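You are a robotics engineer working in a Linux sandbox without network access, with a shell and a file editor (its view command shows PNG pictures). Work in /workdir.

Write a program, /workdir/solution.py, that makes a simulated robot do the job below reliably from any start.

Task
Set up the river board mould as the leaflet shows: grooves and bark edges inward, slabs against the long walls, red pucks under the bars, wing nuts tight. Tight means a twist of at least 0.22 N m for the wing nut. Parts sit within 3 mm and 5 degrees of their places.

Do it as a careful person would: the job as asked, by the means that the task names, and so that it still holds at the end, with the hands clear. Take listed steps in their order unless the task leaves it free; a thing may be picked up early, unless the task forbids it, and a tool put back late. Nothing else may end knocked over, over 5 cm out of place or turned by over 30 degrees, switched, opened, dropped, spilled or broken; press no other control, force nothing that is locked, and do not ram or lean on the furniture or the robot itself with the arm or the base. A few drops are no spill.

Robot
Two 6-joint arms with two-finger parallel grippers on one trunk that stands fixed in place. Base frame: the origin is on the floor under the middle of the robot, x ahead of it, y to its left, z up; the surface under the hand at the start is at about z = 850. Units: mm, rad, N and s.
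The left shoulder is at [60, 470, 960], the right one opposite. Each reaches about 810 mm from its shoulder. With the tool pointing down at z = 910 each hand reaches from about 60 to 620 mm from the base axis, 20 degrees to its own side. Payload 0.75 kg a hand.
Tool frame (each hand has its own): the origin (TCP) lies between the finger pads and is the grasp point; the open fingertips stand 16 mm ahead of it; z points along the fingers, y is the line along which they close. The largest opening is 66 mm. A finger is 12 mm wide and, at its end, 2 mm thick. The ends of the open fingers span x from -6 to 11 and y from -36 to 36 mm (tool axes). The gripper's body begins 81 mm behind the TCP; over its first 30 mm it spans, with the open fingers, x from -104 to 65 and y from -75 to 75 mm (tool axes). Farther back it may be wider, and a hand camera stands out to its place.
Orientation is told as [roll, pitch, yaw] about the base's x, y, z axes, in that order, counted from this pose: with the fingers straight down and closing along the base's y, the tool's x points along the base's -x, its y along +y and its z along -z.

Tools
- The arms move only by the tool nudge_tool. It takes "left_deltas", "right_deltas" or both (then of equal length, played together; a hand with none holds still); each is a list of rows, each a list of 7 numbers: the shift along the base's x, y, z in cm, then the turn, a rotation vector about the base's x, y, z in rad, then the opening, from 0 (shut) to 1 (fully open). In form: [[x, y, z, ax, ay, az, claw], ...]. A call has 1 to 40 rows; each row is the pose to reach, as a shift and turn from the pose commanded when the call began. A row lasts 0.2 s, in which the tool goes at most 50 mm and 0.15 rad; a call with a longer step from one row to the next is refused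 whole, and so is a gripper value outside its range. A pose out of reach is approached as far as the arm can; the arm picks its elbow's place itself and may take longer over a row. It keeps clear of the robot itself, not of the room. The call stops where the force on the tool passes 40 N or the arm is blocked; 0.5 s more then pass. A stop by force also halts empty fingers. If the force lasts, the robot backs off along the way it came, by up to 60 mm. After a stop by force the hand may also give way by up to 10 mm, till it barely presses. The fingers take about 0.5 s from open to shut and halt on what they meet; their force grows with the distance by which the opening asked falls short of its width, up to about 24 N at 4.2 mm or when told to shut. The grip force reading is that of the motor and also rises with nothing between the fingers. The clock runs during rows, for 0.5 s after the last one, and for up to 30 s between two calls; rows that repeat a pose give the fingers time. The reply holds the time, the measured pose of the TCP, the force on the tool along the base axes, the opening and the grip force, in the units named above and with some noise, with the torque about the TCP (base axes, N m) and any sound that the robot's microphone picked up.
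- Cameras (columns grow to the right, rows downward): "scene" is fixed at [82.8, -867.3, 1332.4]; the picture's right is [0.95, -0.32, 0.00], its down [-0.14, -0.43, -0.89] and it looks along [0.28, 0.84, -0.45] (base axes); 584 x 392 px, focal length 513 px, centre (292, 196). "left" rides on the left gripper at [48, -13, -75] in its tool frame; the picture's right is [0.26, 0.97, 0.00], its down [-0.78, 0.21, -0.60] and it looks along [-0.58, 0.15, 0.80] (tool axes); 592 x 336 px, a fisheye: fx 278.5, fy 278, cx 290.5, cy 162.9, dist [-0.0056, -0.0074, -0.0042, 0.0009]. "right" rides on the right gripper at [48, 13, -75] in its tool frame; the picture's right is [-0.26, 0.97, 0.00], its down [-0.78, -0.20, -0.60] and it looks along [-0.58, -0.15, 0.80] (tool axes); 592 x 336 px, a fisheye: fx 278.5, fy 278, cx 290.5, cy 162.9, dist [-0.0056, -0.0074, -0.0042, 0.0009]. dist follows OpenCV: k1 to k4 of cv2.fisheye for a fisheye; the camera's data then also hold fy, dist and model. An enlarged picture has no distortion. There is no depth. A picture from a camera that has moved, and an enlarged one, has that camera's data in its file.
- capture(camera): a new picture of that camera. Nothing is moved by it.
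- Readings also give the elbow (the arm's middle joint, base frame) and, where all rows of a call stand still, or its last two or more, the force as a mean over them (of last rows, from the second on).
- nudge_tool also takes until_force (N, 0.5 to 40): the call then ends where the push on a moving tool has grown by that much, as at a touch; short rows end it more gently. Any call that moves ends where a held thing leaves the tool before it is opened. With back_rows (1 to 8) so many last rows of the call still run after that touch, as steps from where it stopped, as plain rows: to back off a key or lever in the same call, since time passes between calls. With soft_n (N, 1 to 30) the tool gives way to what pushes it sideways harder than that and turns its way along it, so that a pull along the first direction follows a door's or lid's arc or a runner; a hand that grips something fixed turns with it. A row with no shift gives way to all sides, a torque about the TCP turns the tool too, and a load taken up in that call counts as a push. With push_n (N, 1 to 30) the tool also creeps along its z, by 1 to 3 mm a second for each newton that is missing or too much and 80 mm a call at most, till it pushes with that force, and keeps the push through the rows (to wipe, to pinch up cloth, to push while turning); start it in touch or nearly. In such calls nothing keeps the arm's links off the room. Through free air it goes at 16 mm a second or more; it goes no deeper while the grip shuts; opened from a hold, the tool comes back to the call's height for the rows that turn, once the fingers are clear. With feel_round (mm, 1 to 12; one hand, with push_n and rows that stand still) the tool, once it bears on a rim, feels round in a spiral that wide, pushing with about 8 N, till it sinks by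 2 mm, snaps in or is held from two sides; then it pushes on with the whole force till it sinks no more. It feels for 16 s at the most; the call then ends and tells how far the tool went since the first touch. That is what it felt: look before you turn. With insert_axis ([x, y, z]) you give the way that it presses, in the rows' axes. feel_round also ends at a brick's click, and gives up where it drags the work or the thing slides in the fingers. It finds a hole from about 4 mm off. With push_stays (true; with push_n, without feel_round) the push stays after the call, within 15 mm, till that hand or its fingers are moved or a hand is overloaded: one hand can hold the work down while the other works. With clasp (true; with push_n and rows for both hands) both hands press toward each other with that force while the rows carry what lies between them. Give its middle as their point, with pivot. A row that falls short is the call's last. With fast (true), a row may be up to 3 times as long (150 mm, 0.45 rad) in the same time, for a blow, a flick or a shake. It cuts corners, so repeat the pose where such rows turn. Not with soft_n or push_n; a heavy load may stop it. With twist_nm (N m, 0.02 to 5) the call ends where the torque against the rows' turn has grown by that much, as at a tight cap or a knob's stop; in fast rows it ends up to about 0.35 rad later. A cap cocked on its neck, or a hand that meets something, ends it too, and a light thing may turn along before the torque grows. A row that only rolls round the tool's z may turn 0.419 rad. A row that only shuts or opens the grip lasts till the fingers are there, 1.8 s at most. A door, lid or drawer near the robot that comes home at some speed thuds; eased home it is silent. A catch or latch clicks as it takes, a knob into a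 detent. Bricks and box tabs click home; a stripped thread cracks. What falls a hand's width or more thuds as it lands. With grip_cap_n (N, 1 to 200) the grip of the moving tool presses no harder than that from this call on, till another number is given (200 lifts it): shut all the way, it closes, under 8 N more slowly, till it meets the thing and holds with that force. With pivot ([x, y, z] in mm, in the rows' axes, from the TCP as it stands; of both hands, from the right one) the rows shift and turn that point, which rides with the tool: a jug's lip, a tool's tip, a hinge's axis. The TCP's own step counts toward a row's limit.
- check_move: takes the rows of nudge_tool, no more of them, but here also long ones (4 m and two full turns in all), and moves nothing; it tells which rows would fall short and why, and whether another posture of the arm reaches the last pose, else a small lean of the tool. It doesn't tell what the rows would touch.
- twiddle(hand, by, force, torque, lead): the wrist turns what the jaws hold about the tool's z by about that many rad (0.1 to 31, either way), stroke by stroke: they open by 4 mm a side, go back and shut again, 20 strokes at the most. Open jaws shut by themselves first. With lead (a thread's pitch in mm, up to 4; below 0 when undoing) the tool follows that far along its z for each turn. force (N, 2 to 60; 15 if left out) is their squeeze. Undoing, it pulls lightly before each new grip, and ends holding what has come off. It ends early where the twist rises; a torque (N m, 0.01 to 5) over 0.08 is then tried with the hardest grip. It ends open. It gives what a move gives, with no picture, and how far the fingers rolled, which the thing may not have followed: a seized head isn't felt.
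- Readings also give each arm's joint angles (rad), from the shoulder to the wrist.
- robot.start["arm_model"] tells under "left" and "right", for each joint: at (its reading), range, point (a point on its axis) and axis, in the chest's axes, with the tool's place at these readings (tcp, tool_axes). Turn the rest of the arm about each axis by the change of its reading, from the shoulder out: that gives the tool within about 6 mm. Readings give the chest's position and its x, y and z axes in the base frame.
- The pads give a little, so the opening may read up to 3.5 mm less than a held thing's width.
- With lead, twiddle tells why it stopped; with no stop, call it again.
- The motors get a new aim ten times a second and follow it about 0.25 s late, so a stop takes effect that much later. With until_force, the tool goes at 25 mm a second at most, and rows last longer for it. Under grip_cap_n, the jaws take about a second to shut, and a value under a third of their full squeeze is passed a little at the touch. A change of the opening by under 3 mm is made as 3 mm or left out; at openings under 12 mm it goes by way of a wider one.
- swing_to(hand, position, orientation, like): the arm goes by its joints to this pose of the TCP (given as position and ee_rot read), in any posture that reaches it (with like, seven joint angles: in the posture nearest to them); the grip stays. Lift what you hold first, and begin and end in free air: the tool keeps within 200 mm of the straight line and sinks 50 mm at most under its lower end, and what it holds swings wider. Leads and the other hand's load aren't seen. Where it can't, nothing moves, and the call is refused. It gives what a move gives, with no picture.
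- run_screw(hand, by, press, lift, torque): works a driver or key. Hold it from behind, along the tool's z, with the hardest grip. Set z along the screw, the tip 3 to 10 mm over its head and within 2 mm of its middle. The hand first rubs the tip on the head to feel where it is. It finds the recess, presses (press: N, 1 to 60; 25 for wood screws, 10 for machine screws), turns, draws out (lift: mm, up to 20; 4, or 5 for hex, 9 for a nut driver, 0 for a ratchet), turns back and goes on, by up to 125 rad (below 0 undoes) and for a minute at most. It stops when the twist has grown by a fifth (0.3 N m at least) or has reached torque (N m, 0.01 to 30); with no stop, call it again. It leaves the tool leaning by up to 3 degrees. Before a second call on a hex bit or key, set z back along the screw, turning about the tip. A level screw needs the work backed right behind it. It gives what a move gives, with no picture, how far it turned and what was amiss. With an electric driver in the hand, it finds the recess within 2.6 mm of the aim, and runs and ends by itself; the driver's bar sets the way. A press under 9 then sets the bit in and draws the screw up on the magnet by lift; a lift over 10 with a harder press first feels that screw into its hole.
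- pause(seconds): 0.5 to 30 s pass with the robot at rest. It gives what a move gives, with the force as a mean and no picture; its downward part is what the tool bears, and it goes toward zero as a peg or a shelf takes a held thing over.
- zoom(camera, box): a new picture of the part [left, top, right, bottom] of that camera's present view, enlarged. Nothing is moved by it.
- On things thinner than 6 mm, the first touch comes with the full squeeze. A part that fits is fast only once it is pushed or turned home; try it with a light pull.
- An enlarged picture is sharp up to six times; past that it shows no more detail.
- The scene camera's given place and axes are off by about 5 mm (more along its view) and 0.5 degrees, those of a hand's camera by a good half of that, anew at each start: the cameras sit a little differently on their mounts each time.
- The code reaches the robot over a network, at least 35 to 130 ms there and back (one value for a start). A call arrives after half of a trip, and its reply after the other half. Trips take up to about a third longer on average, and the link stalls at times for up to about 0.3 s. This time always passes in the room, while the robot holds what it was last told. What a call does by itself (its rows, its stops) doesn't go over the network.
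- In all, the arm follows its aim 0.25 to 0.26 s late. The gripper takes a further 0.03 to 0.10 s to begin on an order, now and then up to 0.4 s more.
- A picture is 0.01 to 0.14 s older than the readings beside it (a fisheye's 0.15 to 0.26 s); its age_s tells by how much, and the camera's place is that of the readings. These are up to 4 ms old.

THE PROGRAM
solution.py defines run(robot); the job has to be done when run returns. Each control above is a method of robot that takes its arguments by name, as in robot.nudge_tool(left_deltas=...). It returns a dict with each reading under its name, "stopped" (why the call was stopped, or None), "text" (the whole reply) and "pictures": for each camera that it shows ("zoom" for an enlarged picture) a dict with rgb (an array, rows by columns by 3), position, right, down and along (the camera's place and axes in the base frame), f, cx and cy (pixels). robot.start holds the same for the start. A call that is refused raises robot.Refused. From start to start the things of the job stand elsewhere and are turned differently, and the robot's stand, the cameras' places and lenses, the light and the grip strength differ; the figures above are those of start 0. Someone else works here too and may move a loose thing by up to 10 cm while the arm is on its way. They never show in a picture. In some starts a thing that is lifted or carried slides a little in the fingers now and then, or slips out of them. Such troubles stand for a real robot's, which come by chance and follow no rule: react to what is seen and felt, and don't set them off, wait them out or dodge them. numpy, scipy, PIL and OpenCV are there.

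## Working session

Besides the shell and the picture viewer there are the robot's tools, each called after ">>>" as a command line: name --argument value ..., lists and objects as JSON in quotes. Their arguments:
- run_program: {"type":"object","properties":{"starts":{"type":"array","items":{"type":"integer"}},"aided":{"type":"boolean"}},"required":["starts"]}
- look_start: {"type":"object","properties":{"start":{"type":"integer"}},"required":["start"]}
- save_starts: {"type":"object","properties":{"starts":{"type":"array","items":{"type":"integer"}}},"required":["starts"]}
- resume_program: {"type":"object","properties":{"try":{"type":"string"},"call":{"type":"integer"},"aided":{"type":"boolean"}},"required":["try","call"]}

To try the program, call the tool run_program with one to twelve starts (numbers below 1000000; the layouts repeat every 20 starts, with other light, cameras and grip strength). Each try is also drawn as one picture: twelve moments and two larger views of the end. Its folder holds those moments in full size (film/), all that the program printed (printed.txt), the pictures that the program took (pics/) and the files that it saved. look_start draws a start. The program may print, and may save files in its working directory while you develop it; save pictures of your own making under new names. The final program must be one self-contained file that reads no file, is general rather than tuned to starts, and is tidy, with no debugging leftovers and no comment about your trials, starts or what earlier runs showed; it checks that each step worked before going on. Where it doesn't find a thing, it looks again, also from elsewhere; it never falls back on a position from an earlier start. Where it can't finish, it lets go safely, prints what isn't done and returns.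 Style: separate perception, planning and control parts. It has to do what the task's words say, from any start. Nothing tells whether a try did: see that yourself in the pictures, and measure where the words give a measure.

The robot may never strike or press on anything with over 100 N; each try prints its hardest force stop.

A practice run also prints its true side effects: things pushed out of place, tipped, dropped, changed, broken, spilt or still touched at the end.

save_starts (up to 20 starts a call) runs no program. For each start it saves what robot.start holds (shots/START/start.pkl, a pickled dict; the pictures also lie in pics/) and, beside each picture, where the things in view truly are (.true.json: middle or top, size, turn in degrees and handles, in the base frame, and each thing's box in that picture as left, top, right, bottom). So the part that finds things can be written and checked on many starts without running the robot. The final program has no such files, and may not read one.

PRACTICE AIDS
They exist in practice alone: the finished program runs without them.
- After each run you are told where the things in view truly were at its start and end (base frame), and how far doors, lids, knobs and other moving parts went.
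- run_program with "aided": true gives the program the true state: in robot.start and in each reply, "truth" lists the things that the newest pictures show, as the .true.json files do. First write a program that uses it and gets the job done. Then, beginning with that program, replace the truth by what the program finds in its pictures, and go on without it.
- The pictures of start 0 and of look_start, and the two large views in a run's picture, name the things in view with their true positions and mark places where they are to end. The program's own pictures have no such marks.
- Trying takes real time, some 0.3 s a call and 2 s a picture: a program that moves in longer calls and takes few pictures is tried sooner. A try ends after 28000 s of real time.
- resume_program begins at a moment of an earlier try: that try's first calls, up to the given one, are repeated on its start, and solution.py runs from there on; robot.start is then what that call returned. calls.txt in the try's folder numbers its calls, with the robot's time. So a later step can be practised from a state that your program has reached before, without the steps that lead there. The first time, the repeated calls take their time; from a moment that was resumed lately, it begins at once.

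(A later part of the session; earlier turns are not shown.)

```bash
cd /workdir; wc -l src/*.py; cat src/g_search.py
```

```text
   101 src/a_geometry.py
   180 src/b_shapes.py
   157 src/c_parts.py
   270 src/d_vision.py
    13 src/devlog.py
   101 src/e_arm.py
   271 src/f_scene.py
   248 src/g_search.py
   134 src/h_space.py
   364 src/i_plan.py
   241 src/j_motion.py
    64 src/k_survey.py
   401 src/l_work.py
   137 src/m_refind.py
    94 src/n_nuts.py
   182 src/o_job.py
  2958 total
from f_scene import *
# ======================================================================================
# Perception 3: finding parts without knowing where they lie
# ======================================================================================


def board_colour(shots):
    """The middling colour of the wood that fills most of the pictures."""
    pixels = np.vstack([shot.image[::6, ::6].reshape(-1, 3) for shot in shots])
    wooden = (warmth(pixels) > 0.14) & (redness(pixels) < 0.15) & (pixels[:, 0] > 90)
    return np.median(pixels[wooden], 0) if wooden.sum() > 50 else np.array([185.0, 155, 110])


def colour_match(look, rgb, wood):
    """How well colours suit a material, from 0 to 1, in light that gives the board the colour wood."""
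    warm, red, bright = warmth(rgb) - warmth(wood), redness(rgb) - redness(wood), rgb.mean(-1) / wood.mean()
    grey = ramp(-warm, 0.06, 0.13)
    return {DARK: grey * ramp(-bright, -0.8, -0.6),
            WHITE: grey * ramp(bright, 0.6, 0.9),
            METAL: grey * ramp(bright, 0.2, 0.35),
            MIRROR: np.maximum(grey, ramp(-bright, -0.75, -0.55) * ramp(-red, -0.1, -0.05)) * ramp(bright, 0.12, 0.25),
            RED: ramp(red, 0.18, 0.3),
            WALNUT: ramp(-bright, -0.8, -0.65) * ramp(red, 0.01, 0.06) * ramp(-red, -0.3, -0.2),
            ASH: ramp(bright, 0.7, 0.9) * (1 - grey)}[look]


class Overhead:
    """Shots redrawn as seen from straight above at one height: their edges and how well their colour suits a look."""

    DIRECTIONS = 12

    def __init__(self, shots, z, region, margin, cell, look, covers=()):
        self.low, self.cell, self.z = region[:, :2].min(0) - margin, cell, z
        xs, ys = np.meshgrid(*(np.arange(a, b, cell) for a, b in zip(self.low, region.max(0)[:2] + margin)))
        outline = cv2.convexHull(np.rint((region[:, :2] - self.low) / cell).astype(np.int32))
        self.within = cv2.fillConvexPoly(np.zeros(xs.shape, np.float32), outline, 1)
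        points = np.dstack([xs, ys, np.full(xs.shape, z)])
        self.seen, sums = np.zeros(xs.shape), np.zeros((*xs.shape, 3))
        for shot in shots:
            seen = shot.shows(points)
            if not seen.any():
                continue
            sparse = points[::3, ::3]
            hidden = shot.hidden(sparse.reshape(-1, 3), covers).reshape(sparse.shape[:2]).astype(np.uint8)
            seen &= cv2.dilate(hidden, np.ones((3, 3))).repeat(3, 0).repeat(3, 1)[:len(xs), :xs.shape[1]] == 0
            rgb = shot.colours(shot.project(points)[0])
            dx, dy = (cv2.Sobel(np.sqrt(rgb + 10), -1, *order, scale=1 / 4) for order in ((1, 0), (0, 1)))
            energy = (dx * dx + dy * dy).sum(-1) + 0.6
            weight = seen * ((shot.eye[2] - z) / np.linalg.norm(points - shot.eye, axis=-1)) ** 6
            sums += weight[..., None] * np.dstack([(dx * dx - dy * dy).sum(-1) / energy, 2 * (dx * dy).sum(-1) / energy,
                                                   colour_match(look, rgb, board_colour([shot]))])
            self.seen += weight
        means = (sums / (self.seen[..., None] + 0.01)).astype(np.float32)
        unseen = (0.01 / (self.seen + 0.01)).astype(np.float32)
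        doubled = 2 * np.pi * np.arange(self.DIRECTIONS) / self.DIRECTIONS
        self.edges = [np.maximum(means[..., 0] * np.cos(a) + means[..., 1] * np.sin(a), 0).astype(np.float32) + 0.25 * unseen
                      for a in doubled]
        self.colour = means[..., 2] + 0.4 * unseen

    def soften(self, tolerance):
        """Let edges count that lie up to tolerance beside their place."""
        size = 2 * round(tolerance / self.cell) + 1
        self.edges = [cv2.blur(cv2.dilate(layer, np.ones((size, size))), (size, size)) for layer in self.edges]
        return self

    def spots(self, most, apart):
        """Places of the right colour with edges in all directions."""
        def blurred(layer):
            return cv2.GaussianBlur(layer.astype(np.float32) * (self.seen > 0.02), (0, 0), 7 / self.cell)

        score = np.min([blurred(layer) for layer in self.edges], 0) * (0.1 + blurred(self.colour)) * self.within
        found = []
        for _ in range(most):
            y, x = np.unravel_index(score.argmax(), score.shape)
            found.append(np.array([*(self.low + np.array([x, y]) * self.cell), self.z]))
            cv2.circle(score, (int(x), int(y)), round(apart / self.cell), 0, -1)
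        return found

    def sweep(self, templates, most, apart):
        """The best places of templates. Each is a pose at x = y = 0, the points and normals of its
        outline, and points inside. Returns scores and poses, with the best first."""
        pad = int(max(np.abs(t[1]).max() for t in templates) / self.cell) + 2
        *edges, colour = (np.pad(layer, pad) for layer in (*self.edges, self.colour))
        rows, columns = self.colour.shape

        def mean(layers, points):
            total = np.zeros((rows, columns), np.float32)
            for layer, (x, y) in zip(layers, np.rint(points / self.cell).astype(int) + pad):
                total += layer[y:y + rows, x:x + columns]
            return total / len(points)

        best, which = np.zeros((rows, columns), np.float32), np.zeros((rows, columns), int)
        for index, (_, outline, normals, inside) in enumerate(templates):
            bins = np.rint(np.arctan2(normals[:, 1], normals[:, 0]) / np.pi * self.DIRECTIONS).astype(int)
            score = mean([edges[b % self.DIRECTIONS] for b in bins], outline) * mean(itertools.repeat(colour), inside)
            which[score > best] = index
            best = np.maximum(best, score)
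        best *= self.within
        found = []
        for _ in range(most):
            y, x = np.unravel_index(best.argmax(), best.shape)
            found.append((float(best[y, x]), shifted(templates[which[y, x]][0], [*(self.low + np.array([x, y]) * self.cell), 0])))
            cv2.circle(best, (int(x), int(y)), round(apart / self.cell), 0, -1)
        return found


def spread_out(points, count):
    """Indices of some points that lie far from each other."""
    chosen, distance = [0], np.linalg.norm(points - points[0], axis=1)
    while len(chosen) < min(count, len(points)):
        chosen.append(int(distance.argmax()))
        distance = np.minimum(distance, np.linalg.norm(points - points[chosen[-1]], axis=1))
    return chosen


def top_templates(shape, rest, yaws):
    """Templates of the top face of a shape that rests at the pose rest."""
    height = np.sort(apply(rest, shape.samples[:, :3])[:, 2])[-len(shape.samples) // 4]
    seen = shape.seen_from(apply(inv(rest), [0, 0, 1e5]))
    points, normals = apply(rest, seen[:, :3]), seen[:, 6:9] @ rest[:3, :3].T
    top = np.abs(points[:, 2] - height) < 1
    points, normals = points[top], normals[top]
    some = spread_out(np.c_[points[:, :2] / np.ptp(points[:, :2], axis=0) ** 0.5, normals[:, :2]], 56)
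    low, high = points.min(0), points.max(0)
    grid = np.array([[x, y, height - 1] for x in np.linspace(low[0], high[0], 12)[1:-1]
                     for y in np.linspace(low[1], high[1], 12)[1:-1]])
    grid = grid[np.min([solid.distance(apply(inv(rest), grid)) for solid in shape.solids], 0) < -0.5]
    grid = grid[spread_out(grid, 20)]
    turns = [pose(R=rot_z(yaw)) for yaw in yaws]
    return height, [(turn @ rest, *(apply(turn, p)[:, :2] for p in (points[some], normals[some], grid))) for turn in turns]


def best_shots(shots, point, count):
    """The shots that see a point from nearest and steepest."""
    seeing = [s for s in shots if s.shows(point, 25) and not s.hidden(point[None])[0]]
    return sorted(seeing, key=lambda s: norm(s.eye - point) ** 3 / s.focal / (s.eye[2] - point[2]) ** 2)[:count]


def evenly_supported(fit, body):
    """The share of a body's edges that the pictures bear out, with a say for the short ones too."""
    hits, directions = [], []
    for edges in fit.edges:
        mine = edges.owner == edges.bodies.index(body)
        hits.append(np.minimum(edges.matched(edges.linearised([])[0], 1.5)[1][mine] / 0.5, 1))
        directions.append(np.abs(edges.tangents[mine]) @ (np.ptp(body.shape.corners, axis=0) > 100))
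    if sum(map(len, hits)) < 12:
        return 0.0
    hits, lengthwise = np.concatenate(hits), np.concatenate(directions) > 0.7
    return float(min(np.mean([hits[group].mean() for group in (lengthwise, ~lengthwise) if group.any()]), hits.mean() + 0.1))


def tried(kind, T, shots, others, tilt):
    """A guess of a part's pose, settled on the shots that see it best, and how well they bear it out."""
    body = Body(kind.name, kind.shape, T)
    centre = apply(T, kind.shape.centre)
    covariance = lever(centre, body.at) @ spread([2.5, 2.5, 0.7 + min(tilt, 4) / 2], [tilt, tilt, 150 / kind.shape.radius + 1]) \
        @ lever(centre, body.at).T
    fit = Fit(best_shots(shots, centre, 4), [body], [body], covariance, others, 3.5 if kind is NUT else 5.0).hunt(300).settle()
    if tilt < 1:
        body.T = pose([*body.at[:2], T[2, 3]], rot_z(heading(body.T[:3, 0])))
    return evenly_supported(fit, body), body


def flat_guesses(kind, shots, region, levels, covers, most):
    """Poses in which a part with a flat top may lie on one of the levels, with a rough score."""
    cell = 2.5 if kind.shape.radius > 50 else 1.5
    count = int(kind.period * kind.shape.radius / (1.8 * cell)) + 1
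    found = []
    for R, z in itertools.product(kind.rests, levels):
        height, templates = top_templates(kind.shape, kind.resting(R, z), np.arange(count) * kind.period / count)
        found += Overhead(shots, height, region, kind.shape.radius * 0.6, cell, kind.look, covers).soften(cell).sweep(templates, most, 15)
    return sorted(found, key=lambda item: -item[0])[:most + len(levels)]


def sighted_template(shape, rest, eye, z):
    """The template of a shape at the pose rest, as the eye sees it against the level z."""
    def cast(points):
        return (eye + (points - eye) * (z - eye[2]) / (points[:, 2:] - eye[2]))[:, :2]

    local_eye = apply(inv(rest), eye)
    seen = shape.seen_from(local_eye, rest[2, :3])[::2]
    seen = seen[~np.any([solid.hides(local_eye, seen[:, :3], -0.4) for solid in shape.solids], 0)]
    points, ahead, inside = (cast(apply(rest, seen[:, :3] + step)) for step in (0, seen[:, 3:6], -1.5 * unit(seen[:, 6:9])))
    return rest, points, unit((ahead - points)[:, ::-1] * [1, -1]), inside[::3]


def nut_guesses(kind, shots, region, levels, covers, most):
    """Poses in which a wing nut may stand or lie: grey spots with edges in all directions are tried,
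    most of them on the first level."""
    found = []
    for z, count in zip(levels, [most + 8] + [most] * len(levels)):
        overhead = Overhead(shots, z + 10, region, 20, 1.5, kind.look, covers)
        spots = [spot for spot in overhead.spots(count + 8, 22)
                 if all(solid.distance(apply(inv(body.T), spot)) > 2 for body in covers for solid in body.shape.solids)]
        for spot in spots[:count]:
            for shot in best_shots(shots, spot, 1):
                eye = shot.eye - [*spot[:2], 0]
                near = Overhead([shot], spot[2], circle(24, 8, spot[:2]), 25, 1.0, kind.look).soften(1.0)
                for R in kind.rests:
                    yaws = np.arange(0, np.pi if R is UPRIGHT else 2 * np.pi, 10 * DEG)
                    found += near.sweep([sighted_template(kind.shape, kind.resting(rot_z(yaw) @ R, z), eye, spot[2])
                                         for yaw in yaws], 2, 14)
    found.sort(key=lambda item: -item[0])
    return [(score, T) for i, (score, T) in enumerate(found)
            if all(norm(step_between(T, other)[:3]) > 4 for _, other in found[:i])][:2 * most + 4]


def seek(kind, shots, region, levels, others, count, least=0.5):
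    """Up to count parts of a kind that the shots show within a region, apart from the other bodies."""
    guesses = (nut_guesses if kind is NUT else flat_guesses)(kind, shots, region, levels, others if kind is NUT else [], count + 3)
    results = []
    for score, T in guesses:
        if all(clearance(Body(kind.name, kind.shape, T), other, 0) > -6 for other in others):
            tilt = 4 if kind is END or T[2, 2] < 0.5 else 0.5
            results.append((score, *tried(kind, T, shots, others, tilt)))
    found = []
    for score, support, body in sorted(results, key=lambda result: -result[1] * result[0] ** 0.5):
        ok = len(found) < count and support > least and all(clearance(body, other, 0) > -3 for other in [*others, *found]) \
            and all(norm((body.at - other.at)[:2]) > 12 for other in [*others, *found] if other.shape is kind.shape)
        trace('   seek', kind.name, '*' if ok else ' ', round(score, 2), round(support, 2), apply(body.T, kind.shape.centre).round(0), round(heading(body.T[:3, 0]) / DEG), round(np.arccos(min(body.T[2, 2], 1)) / DEG))
        if ok:
            found.append(body)
    return found


def find_plate(shots, z=TABLE_Z + BOARD_THICKNESS + PLATE_HEIGHT):
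    """The mould's frame, roughly, with its y pointing away from the robot."""
    height, templates = top_templates(BASE_PLATE.shape, pose((0, 0, z)), np.arange(-180, 0, 4) * DEG)
    return Overhead(shots, height, rectangle(400, 440) + [420, 0], 170, 5, DARK).soften(8).sweep(templates, 1, 60)[0]


def learn(scene, shot, parts=None, fingers=False, wide=True, least=0.45):
    """Update the scene from a shot, if the fit is borne out. Returns the fit, or None."""
    fit = scene.fit(shot, parts, fingers, wide)
    support, count = fit.support()
    trace('   learn', shot.hand.name, round(support, 2), count, (fit.strayed()[:6] * [1, 1, 1, 57, 57, 57]).round(1))
    if support < least or count < 25:
        return None
    scene.accept(fit)
    return fit


def resting_spread(part):
    """How far off a part that was just found may be: most are known to lie flat on the board."""
    centre = apply(part.T, part.shape.centre)
    loose = part.kind is END or part.T[2, 2] < 0.9999
    covariance = spread([4, 4, 3 if loose else 0.15], [4 if loose else 0.05] * 2 + [200 / part.shape.radius])
    return lever(centre, part.at) @ covariance @ lever(centre, part.at).T
```

```bash
cd /workdir; cat src/h_space.py; cat src/m_refind.py
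```

```text
from g_search import *
# ======================================================================================
# Planning 1: free space, reach, routes and places to look from
# ======================================================================================

BOARD_TOP, TABLE_TOP = -PLATE_HEIGHT, -PLATE_HEIGHT - BOARD_THICKNESS
FURNITURE = solid_shape(box_corners(*BOARD, (TABLE_TOP, BOARD_TOP)))
KEEP_OUT = solid_shape(np.vstack([box_corners((-200, 300), (256, 520), (TABLE_TOP,)), box_corners((-200, 300), (405, 520), (300,))]),
                       box_corners((610, 800), (-150, 400), (TABLE_TOP, 150)), box_corners((-950, -770), (-150, 400), (TABLE_TOP, 150)))


class Relief:
    """The height of the table and all that stands on it, on a grid."""

    CELL, LOW, SIZE = 1.5, np.array([90.0, -850.0]), (480, 1200)

    def __init__(self, board, bodies):
        self.heights = np.full(self.SIZE, board[2, 3] + TABLE_TOP, np.float32)
        self.grown, self.board_top = {0: self.heights}, board[2, 3] + BOARD_TOP
        for shape, T in [(FURNITURE, board), (KEEP_OUT, board), *((body.shape, body.T) for body in bodies)]:
            for solid in shape.solids:
                self._draw(solid, T)

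    def _cells(self, points):
        return np.array([np.clip((points[..., i] - self.LOW[i]) / self.CELL + 0.5, 0, self.SIZE[i] - 1).astype(np.int32) for i in (0, 1)])

    def _draw(self, solid, T):
        corners = apply(T, solid.corners)
        low, high = self._cells(corners.min(0)), self._cells(corners.max(0)) + 1
        xs, ys = ((np.arange(a, b) * self.CELL + start).astype(np.float32) for a, b, start in zip(low, high, self.LOW))
        xs, normals = xs[:, None], solid.normals @ T[:3, :3].T
        inside = functools.reduce(np.logical_and, (a * xs + c < 0.3 - b * ys for a, b, c in ConvexHull(corners[:, :2]).equations.tolist()))
        tops = ((d - a * xs - b * ys) / c for a, b, c, d in np.c_[normals, solid.offsets + normals @ T[:3, 3]].tolist() if c > 0.2)
        window = self.heights[low[0]:high[0], low[1]:high[1]]
        np.maximum(window, functools.reduce(np.minimum, tops), out=window, where=inside)

    def at(self, points, margin=0):
        """The greatest height within margin of each point."""
        if margin not in self.grown:
            size = 2 * round(margin / self.CELL) + 1
            self.grown[margin] = cv2.dilate(self.heights, cv2.getStructuringElement(cv2.MORPH_ELLIPSE, (size, size)))
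        return self.grown[margin][tuple(self._cells(points))]

    def rise(self, points, margin):
        """How far each cloud of points has to rise to be over all that lies within margin of it."""
        return (self.at(points, margin) - points[..., 2]).max(-1)


@functools.lru_cache(maxsize=None)
def gripper_clouds(opening):
    """Points on the fingers, and on the rest of the gripper."""
    solids = [*gripper_shape(opening).solids, Solid(CAMERA_BODY)]
    fingers = np.vstack([solid.surface_points(6.0) for solid in solids[0:3:2]])
    rest = np.vstack([solid.surface_points(14.0) for solid in [solids[1], *solids[3:]]])
    return thinned(fingers, 2.0), thinned(rest[rest[:, 2] > -170], 7.0)


def blade_cloud(opening):
    """Points on the fingers without their sloping flanks, which can wedge a loose thing aside."""
    x, y, z = gripper_clouds(opening)[0].T
    return np.c_[x, np.sign(y) * np.clip(opening / 2 + 2, np.abs(y) - 8, np.abs(y)), z]


def tool_cloud(hand, opening=None):
    """Points on the gripper and on what it holds, in the tool's frame."""
    held = [apply(hand.part.grip, hand.part.shape.cloud)] if hand.part else []
    return np.vstack([*gripper_clouds(round(max(hand.opening if opening is None else opening, 0))), *held])


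def strain(chain, angles, leeway=0):
    """A cost of postures that grows towards the arm's limits, and is infinite at them."""
    room = np.minimum(angles - chain.limits[0], chain.limits[1] - angles)
    cost = (np.maximum(1 - room / [0.3, 0.3, 0.45, 0.3, 0.3, 0.4], 0) ** 2 * [1, 1, 3, 1, 1, 1]).sum(-1)
    return np.where((room > [0.03, 0.03, 0.08 - 0.23 * leeway, 0.03, 0.03, 0.1]).all(-1), cost, np.inf)


def raised_angles(hand, angles, heights):
    """Joint angles that hold the tool so much higher, and nearer to the shoulder where it is out of reach."""
    chain = hand.chain
    T = lifted(chain.forward(angles), heights)
    wrist = chain.wrist(T)
    reach = np.maximum(np.linalg.norm(chain.wrist(chain.forward(angles)), axis=-1), sum(chain.lengths[1:3]) - 10)
    share = np.sqrt(np.maximum(reach ** 2 - wrist[..., 2] ** 2, 1)) / np.linalg.norm(wrist[..., :2], axis=-1)
    raised = chain.inverse(shifted(T, wrist * [1, 1, 0] * (np.minimum(share, 1)[..., None] - 1)))
    return np.clip(angles + wrap(raised - angles), *chain.limits)


def arched(heights):
    """The lowest arch that lies over a row of heights."""
    stations = np.arange(len(heights))
    points = np.vstack([np.c_[stations, heights], [[0, -1], [stations[-1], -1]]])
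    corners = np.sort(ConvexHull(points).vertices)[:-2]
    return np.interp(stations, corners, heights[corners])


def route(hand, relief, goal, cloud, gap=22, margin=18):
    """A path of joint angles to the goal that arches over everything on the way, and over a part
    that may have been moved there."""
    direct = np.linspace(hand.angles, goal, int(np.abs(goal - hand.angles) @ [35, 35, 25, 12, 12, 9]) + 3)
    heights = np.zeros(len(direct))
    for _ in range(3):
        points = apply(hand.tool_at(raised_angles(hand, direct, heights)), cloud)
        rise = np.maximum(relief.rise(points, margin), relief.board_top + LONG_WALL[2] - 8 - points[..., 2].min(-1))
        heights = arched(np.clip(heights + rise + gap, heights, 250))
    return [*raised_angles(hand, direct, heights), goal]


def viewpoints(hand, target, distance, yaw=None):
    """Joint angles from which the camera sees the target clear of the fingers, the best first.
    Steep views are preferred, and the tool's yaw is to be near the given one."""
    radial = heading(target - hand.chain.shoulder)
    turns, leans = np.meshgrid(np.arange(-165, 166, 15) * DEG, np.arange(-20, 61, 5) * DEG)
    turns, leans = turns.ravel(), leans.ravel()
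    R = rot_z(radial) @ axis_turns(1, -leans) @ axis_turns(2, turns) @ TOOL_DOWN
    sight = R @ hand.mount[:3, :3] @ unit([0, -0.3, 1])
    angles = hand.chain.inverse(pose(target - sight * distance - R @ hand.mount[:3, 3], R))
    wanted = radial + wrap(-hand.angles[5]) if yaw is None else yaw
    cost = 4 * np.arccos(-sight[:, 2]) ** 2 + strain(hand.chain, angles) \
        + np.abs(wrap(radial + turns - wanted)) * (0.3 if yaw is None else 3)
    return [angles[i] for i in np.argsort(cost) if np.isfinite(cost[i])]


def lookout(hand, tool, targets):
    """A pose of the loaded tool near the given one, from which its camera sees past the load to the targets."""
    view = View(hand.lens, Frame(np.eye(4)))
    points = (targets[:, None] + box_corners((-7, 0, 7), (-7, 0, 7), (0, -8))).reshape(-1, 3)
    reach = np.linspace(-1, 1, 7) * (60 if hand.part.shape.radius > 50 else 30)
    shifts = box_corners(reach, reach, (0, 25))
    costs = np.linalg.norm(shifts, axis=1) / 120 + strain(hand.chain, hand.angles_for(shifted(tool, shifts))) / 4
    for i, T in enumerate(shifted(tool, shifts)):
        view.camera.T, view.screens = T @ hand.mount, [hand.gripper(T), Body('load', hand.part.shape, T @ hand.part.grip, 2)]
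        seen = (view.shows(points, 8) & ~view.hidden(points)).reshape(len(targets), -1).mean(1)
        costs[i] -= seen.max() + seen.mean()
    return shifted(tool, shifts[costs.argmin()]) if np.isfinite(costs.min()) else tool
from l_work import *
# ======================================================================================
# Control 4: looking for parts that have gone astray
# ======================================================================================


def fallen(kind, T, relief):
    """The pose in which a part comes to rest if it is let fall from T."""
    up = np.abs(T[2, :3]).argmax()
    centre = apply(T, kind.shape.centre)
    T = turned(T, rot_between(T[:3, up] * np.sign(T[2, up]), EZ), centre)
    points = apply(T, kind.shape.cloud)
    points[:, 2] = relief.at(points) - (points[:, 2] - points[:, 2].min())
    planes = ConvexHull(np.vstack([points, centre - 900 * EZ]), qhull_options='QJ').equations
    planes = np.vstack([planes[planes[:, 2] > 0.3], [0, 0, 1, -1e4]])
    heights = -(planes[:, :2] @ centre[:2] + planes[:, 3]) / planes[:, 2]
    T = turned(T, rot_between(EZ, planes[heights.argmin(), :3]), centre)
    return lifted(T, relief.rise(apply(T, kind.shape.cloud), 0))


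class Finder:
    def __init__(self, worker):
        self.worker, self.scene, self.plate = worker, worker.scene, worker.plate
        self.best_supports = {}

    def look(self, target, distance, yaw, arm=None):
        """A wide picture of a point, by the given arm or else by the nearer one."""
        arm = arm or min(self.worker.arms.values(), key=lambda arm: norm(arm.chain.shoulder - target) + 80 * arm.parked)
        goals = viewpoints(arm.hand, target, distance, yaw * DEG)
        if not goals:
            return []
        self.worker.travel(arm, goals[0], FULL_OPENING)
        shot = self.worker.glance(arm)
        for part, support in self.worker.supports.items():
            self.best_supports[part] = max(support, self.best_supports.get(part, 0))
        return [shot]

    def strays(self):
        """The loose parts that the looks since the last call should have shown, and didn't."""
        supports, self.best_supports = self.best_supports, {}
        return [part for part in self.scene.parts if supports.get(part, 1) < 0.25 and not part.place and part is not self.plate]

    def relocate(self, shots):
        """Seek the mould anew: by a long wall that stands on it, or else by the bare plate."""
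        walls = [part for part in self.scene.parts if part.kind is LONG and part.place]
        region = np.c_[circle(160, 16, self.plate.at[:2]), np.zeros(16)]
        poses = [body.T @ pose(R=rot_z(turn)) @ inv(wall.seat) for wall in walls[:1] for turn in (0, np.pi)
                 for body in seek(LONG, shots, region, [self.plate.at[2]], [], 2)] or [find_plate(shots, self.plate.at[2])[1]]
        poses = [T @ pose(R=rot_z(np.pi * (T[:3, 0] @ self.plate.T[:3, 0] < 0))) for T in poses]
        self.scene.move_plate(min(poses, key=lambda T: norm(T[:3, 3] - self.plate.at)))

    def check_mould(self):
        """Look the mould over, as it may have been pushed. Returns whether it was found."""
        shots = []
        for size, yaw, least in ((4, 0, 0.6), (8, 80, 0.6), (8, -50, 0.55), (12, 30, 0.5), (12, -80, 0.45), (8, 0, 0.45)):
            self.worker.jostled(size)
            shots += self.look(self.plate.at, 300, yaw)
            trace('   mould', round(self.worker.mould_support(), 2))
            if self.worker.mould_support() > least:
                self.worker.mould_checked = True
                return True
            if len(shots) > 1 and self.worker.mould_support() < 0.4:
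                self.relocate([shot.refresh() for shot in shots])
        return False

    def levels(self, kind, region):
        """The heights that a part may lie on within a region."""
        board = self.scene.board[2, 3] + BOARD_TOP
        low, high = region.min(0), region.max(0)
        heights = self.worker.relief().at(box_corners(np.linspace(low[0], high[0], 40), np.linspace(low[1], high[1], 40), (0,)))
        mould = [self.plate.at[2] + z for z in (0, SLAB_HEIGHT, LONG_WALL[2], BAR_TOP, TABLE_TOP)]
        return [board + h for h in kind.heights] + [z for z in mould if (np.abs(heights - z) < 1.5).mean() > 0.004]

    def take_in(self, bodies, kind, shots):
        parts = [Part(kind, body.T) for body in bodies]
        for part in parts:
            self.scene.add(part, resting_spread(part))
            trace('   found', part.name, part.at, heading(part.T[:3, 0]) / DEG, part.T[:3, 2])
        for shot in shots if parts else []:
            fit = self.worker.fitted(shot, parts[0])[0]
            if fit.support()[0] > 0.45:
                self.scene.accept(fit)
        return parts

    def where_it_fell(self, kind, T, shots):
        """The best of the poses that a part may have come to after a fall from T, if the shots bear it out."""
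        relief, random, results = self.worker.relief(), np.random.default_rng(0), []
        for scatter in np.linspace(0, 1, 24):
            step = random.normal(size=6) * scatter * [10, 10, 0, 0, 0, 8 / kind.shape.radius]
            rolled = turned(T, rot(T[:3, 0] * random.choice([0, 0, 0, 1, -1]) * np.pi / 2), apply(T, kind.shape.centre))
            results.append(tried(kind, fallen(kind, stepped(rolled, step), relief), shots, self.scene.parts, 3))
        return max(results, key=lambda result: result[0])

    def where_it_belongs(self, lost, places, shots):
        """The poses that a part may have in the places next to it, and how well the shots bear them out."""
        poses = [lost.T @ step for step in slips(lost)] if lost.place else []
        for place in places:
            if place.kind is lost.kind and not lost.place and norm(apply(self.plate.T, place.T[:3, 3])[:2] - lost.at[:2]) < 45:
                poses += list(place.poses(self.plate.T)[:12 if lost.kind is NUT else 1])
        results = [tried(lost.kind, T, shots, self.scene.parts, 0.5) for T in poses]
        return [(support + 0.1, body) for support, body in results]

    def refind(self, lost, vacant):
        """Look for a part round where it was last known to be. Returns it in a list, if it is found."""
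        kind, centre = lost.kind, apply(lost.T, lost.shape.centre)
        self.scene.remove(lost)
        centre[2] = self.worker.relief().at(centre) + 10
        region = np.c_[circle(135, 16, centre[:2]), np.zeros(16)]
        shots, distance = [], 330 if kind.shape.radius > 50 else 260
        for looks in ([(0, 0, 0), (0, 0, 80)], [(60, 70, 0), (-70, 60, -70), (-60, -70, 0), (70, -60, 70)]):
            shots += [shot for x, y, yaw in looks for shot in self.look(centre + [x, y, 0], distance, yaw)]
            shots = [shot.refresh() for shot in shots]
            results = [(tried(kind, body.T, shots, self.scene.parts, 1)[0], body)
                       for body in seek(kind, shots, region, self.levels(kind, region), list(self.scene.parts), 1)]
            results += self.where_it_belongs(lost, vacant, shots)
            if all(support < 0.75 for support, _ in results):
                results.append(self.where_it_fell(kind, lost.T, shots))
            support, body = max(results, key=lambda result: result[0])
            trace('   refind', [round(r[0], 2) for r in results])
            if support > (0.7 if len(looks) == 2 else 0.55):
                found = self.take_in([body], kind, shots)
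                found[0].setbacks = lost.setbacks
                return found
        return []

    def sweep(self, kind, count, attempt):
        """Look over the whole board for so many more parts of a kind."""
        shots = []
        for arm in reversed(self.worker.arms.values()):
            for x, y, distance, yaw in BOARD_LOOKS[arm.hand.name]:
                shots += self.look(apply(self.scene.board, (x + 30 * attempt, y - 25 * attempt, 0)), distance - 40, yaw + 25 * attempt, arm)
            region = apply(self.scene.board, box_corners((-720, 560), (-130, 260), (0,)))
            bodies = seek(kind, [shot.refresh() for shot in shots], region, self.levels(kind, region), list(self.scene.parts), count,
                          0.5 - 0.07 * attempt)
            if self.take_in(bodies, kind, shots):
                return True
        return False
```

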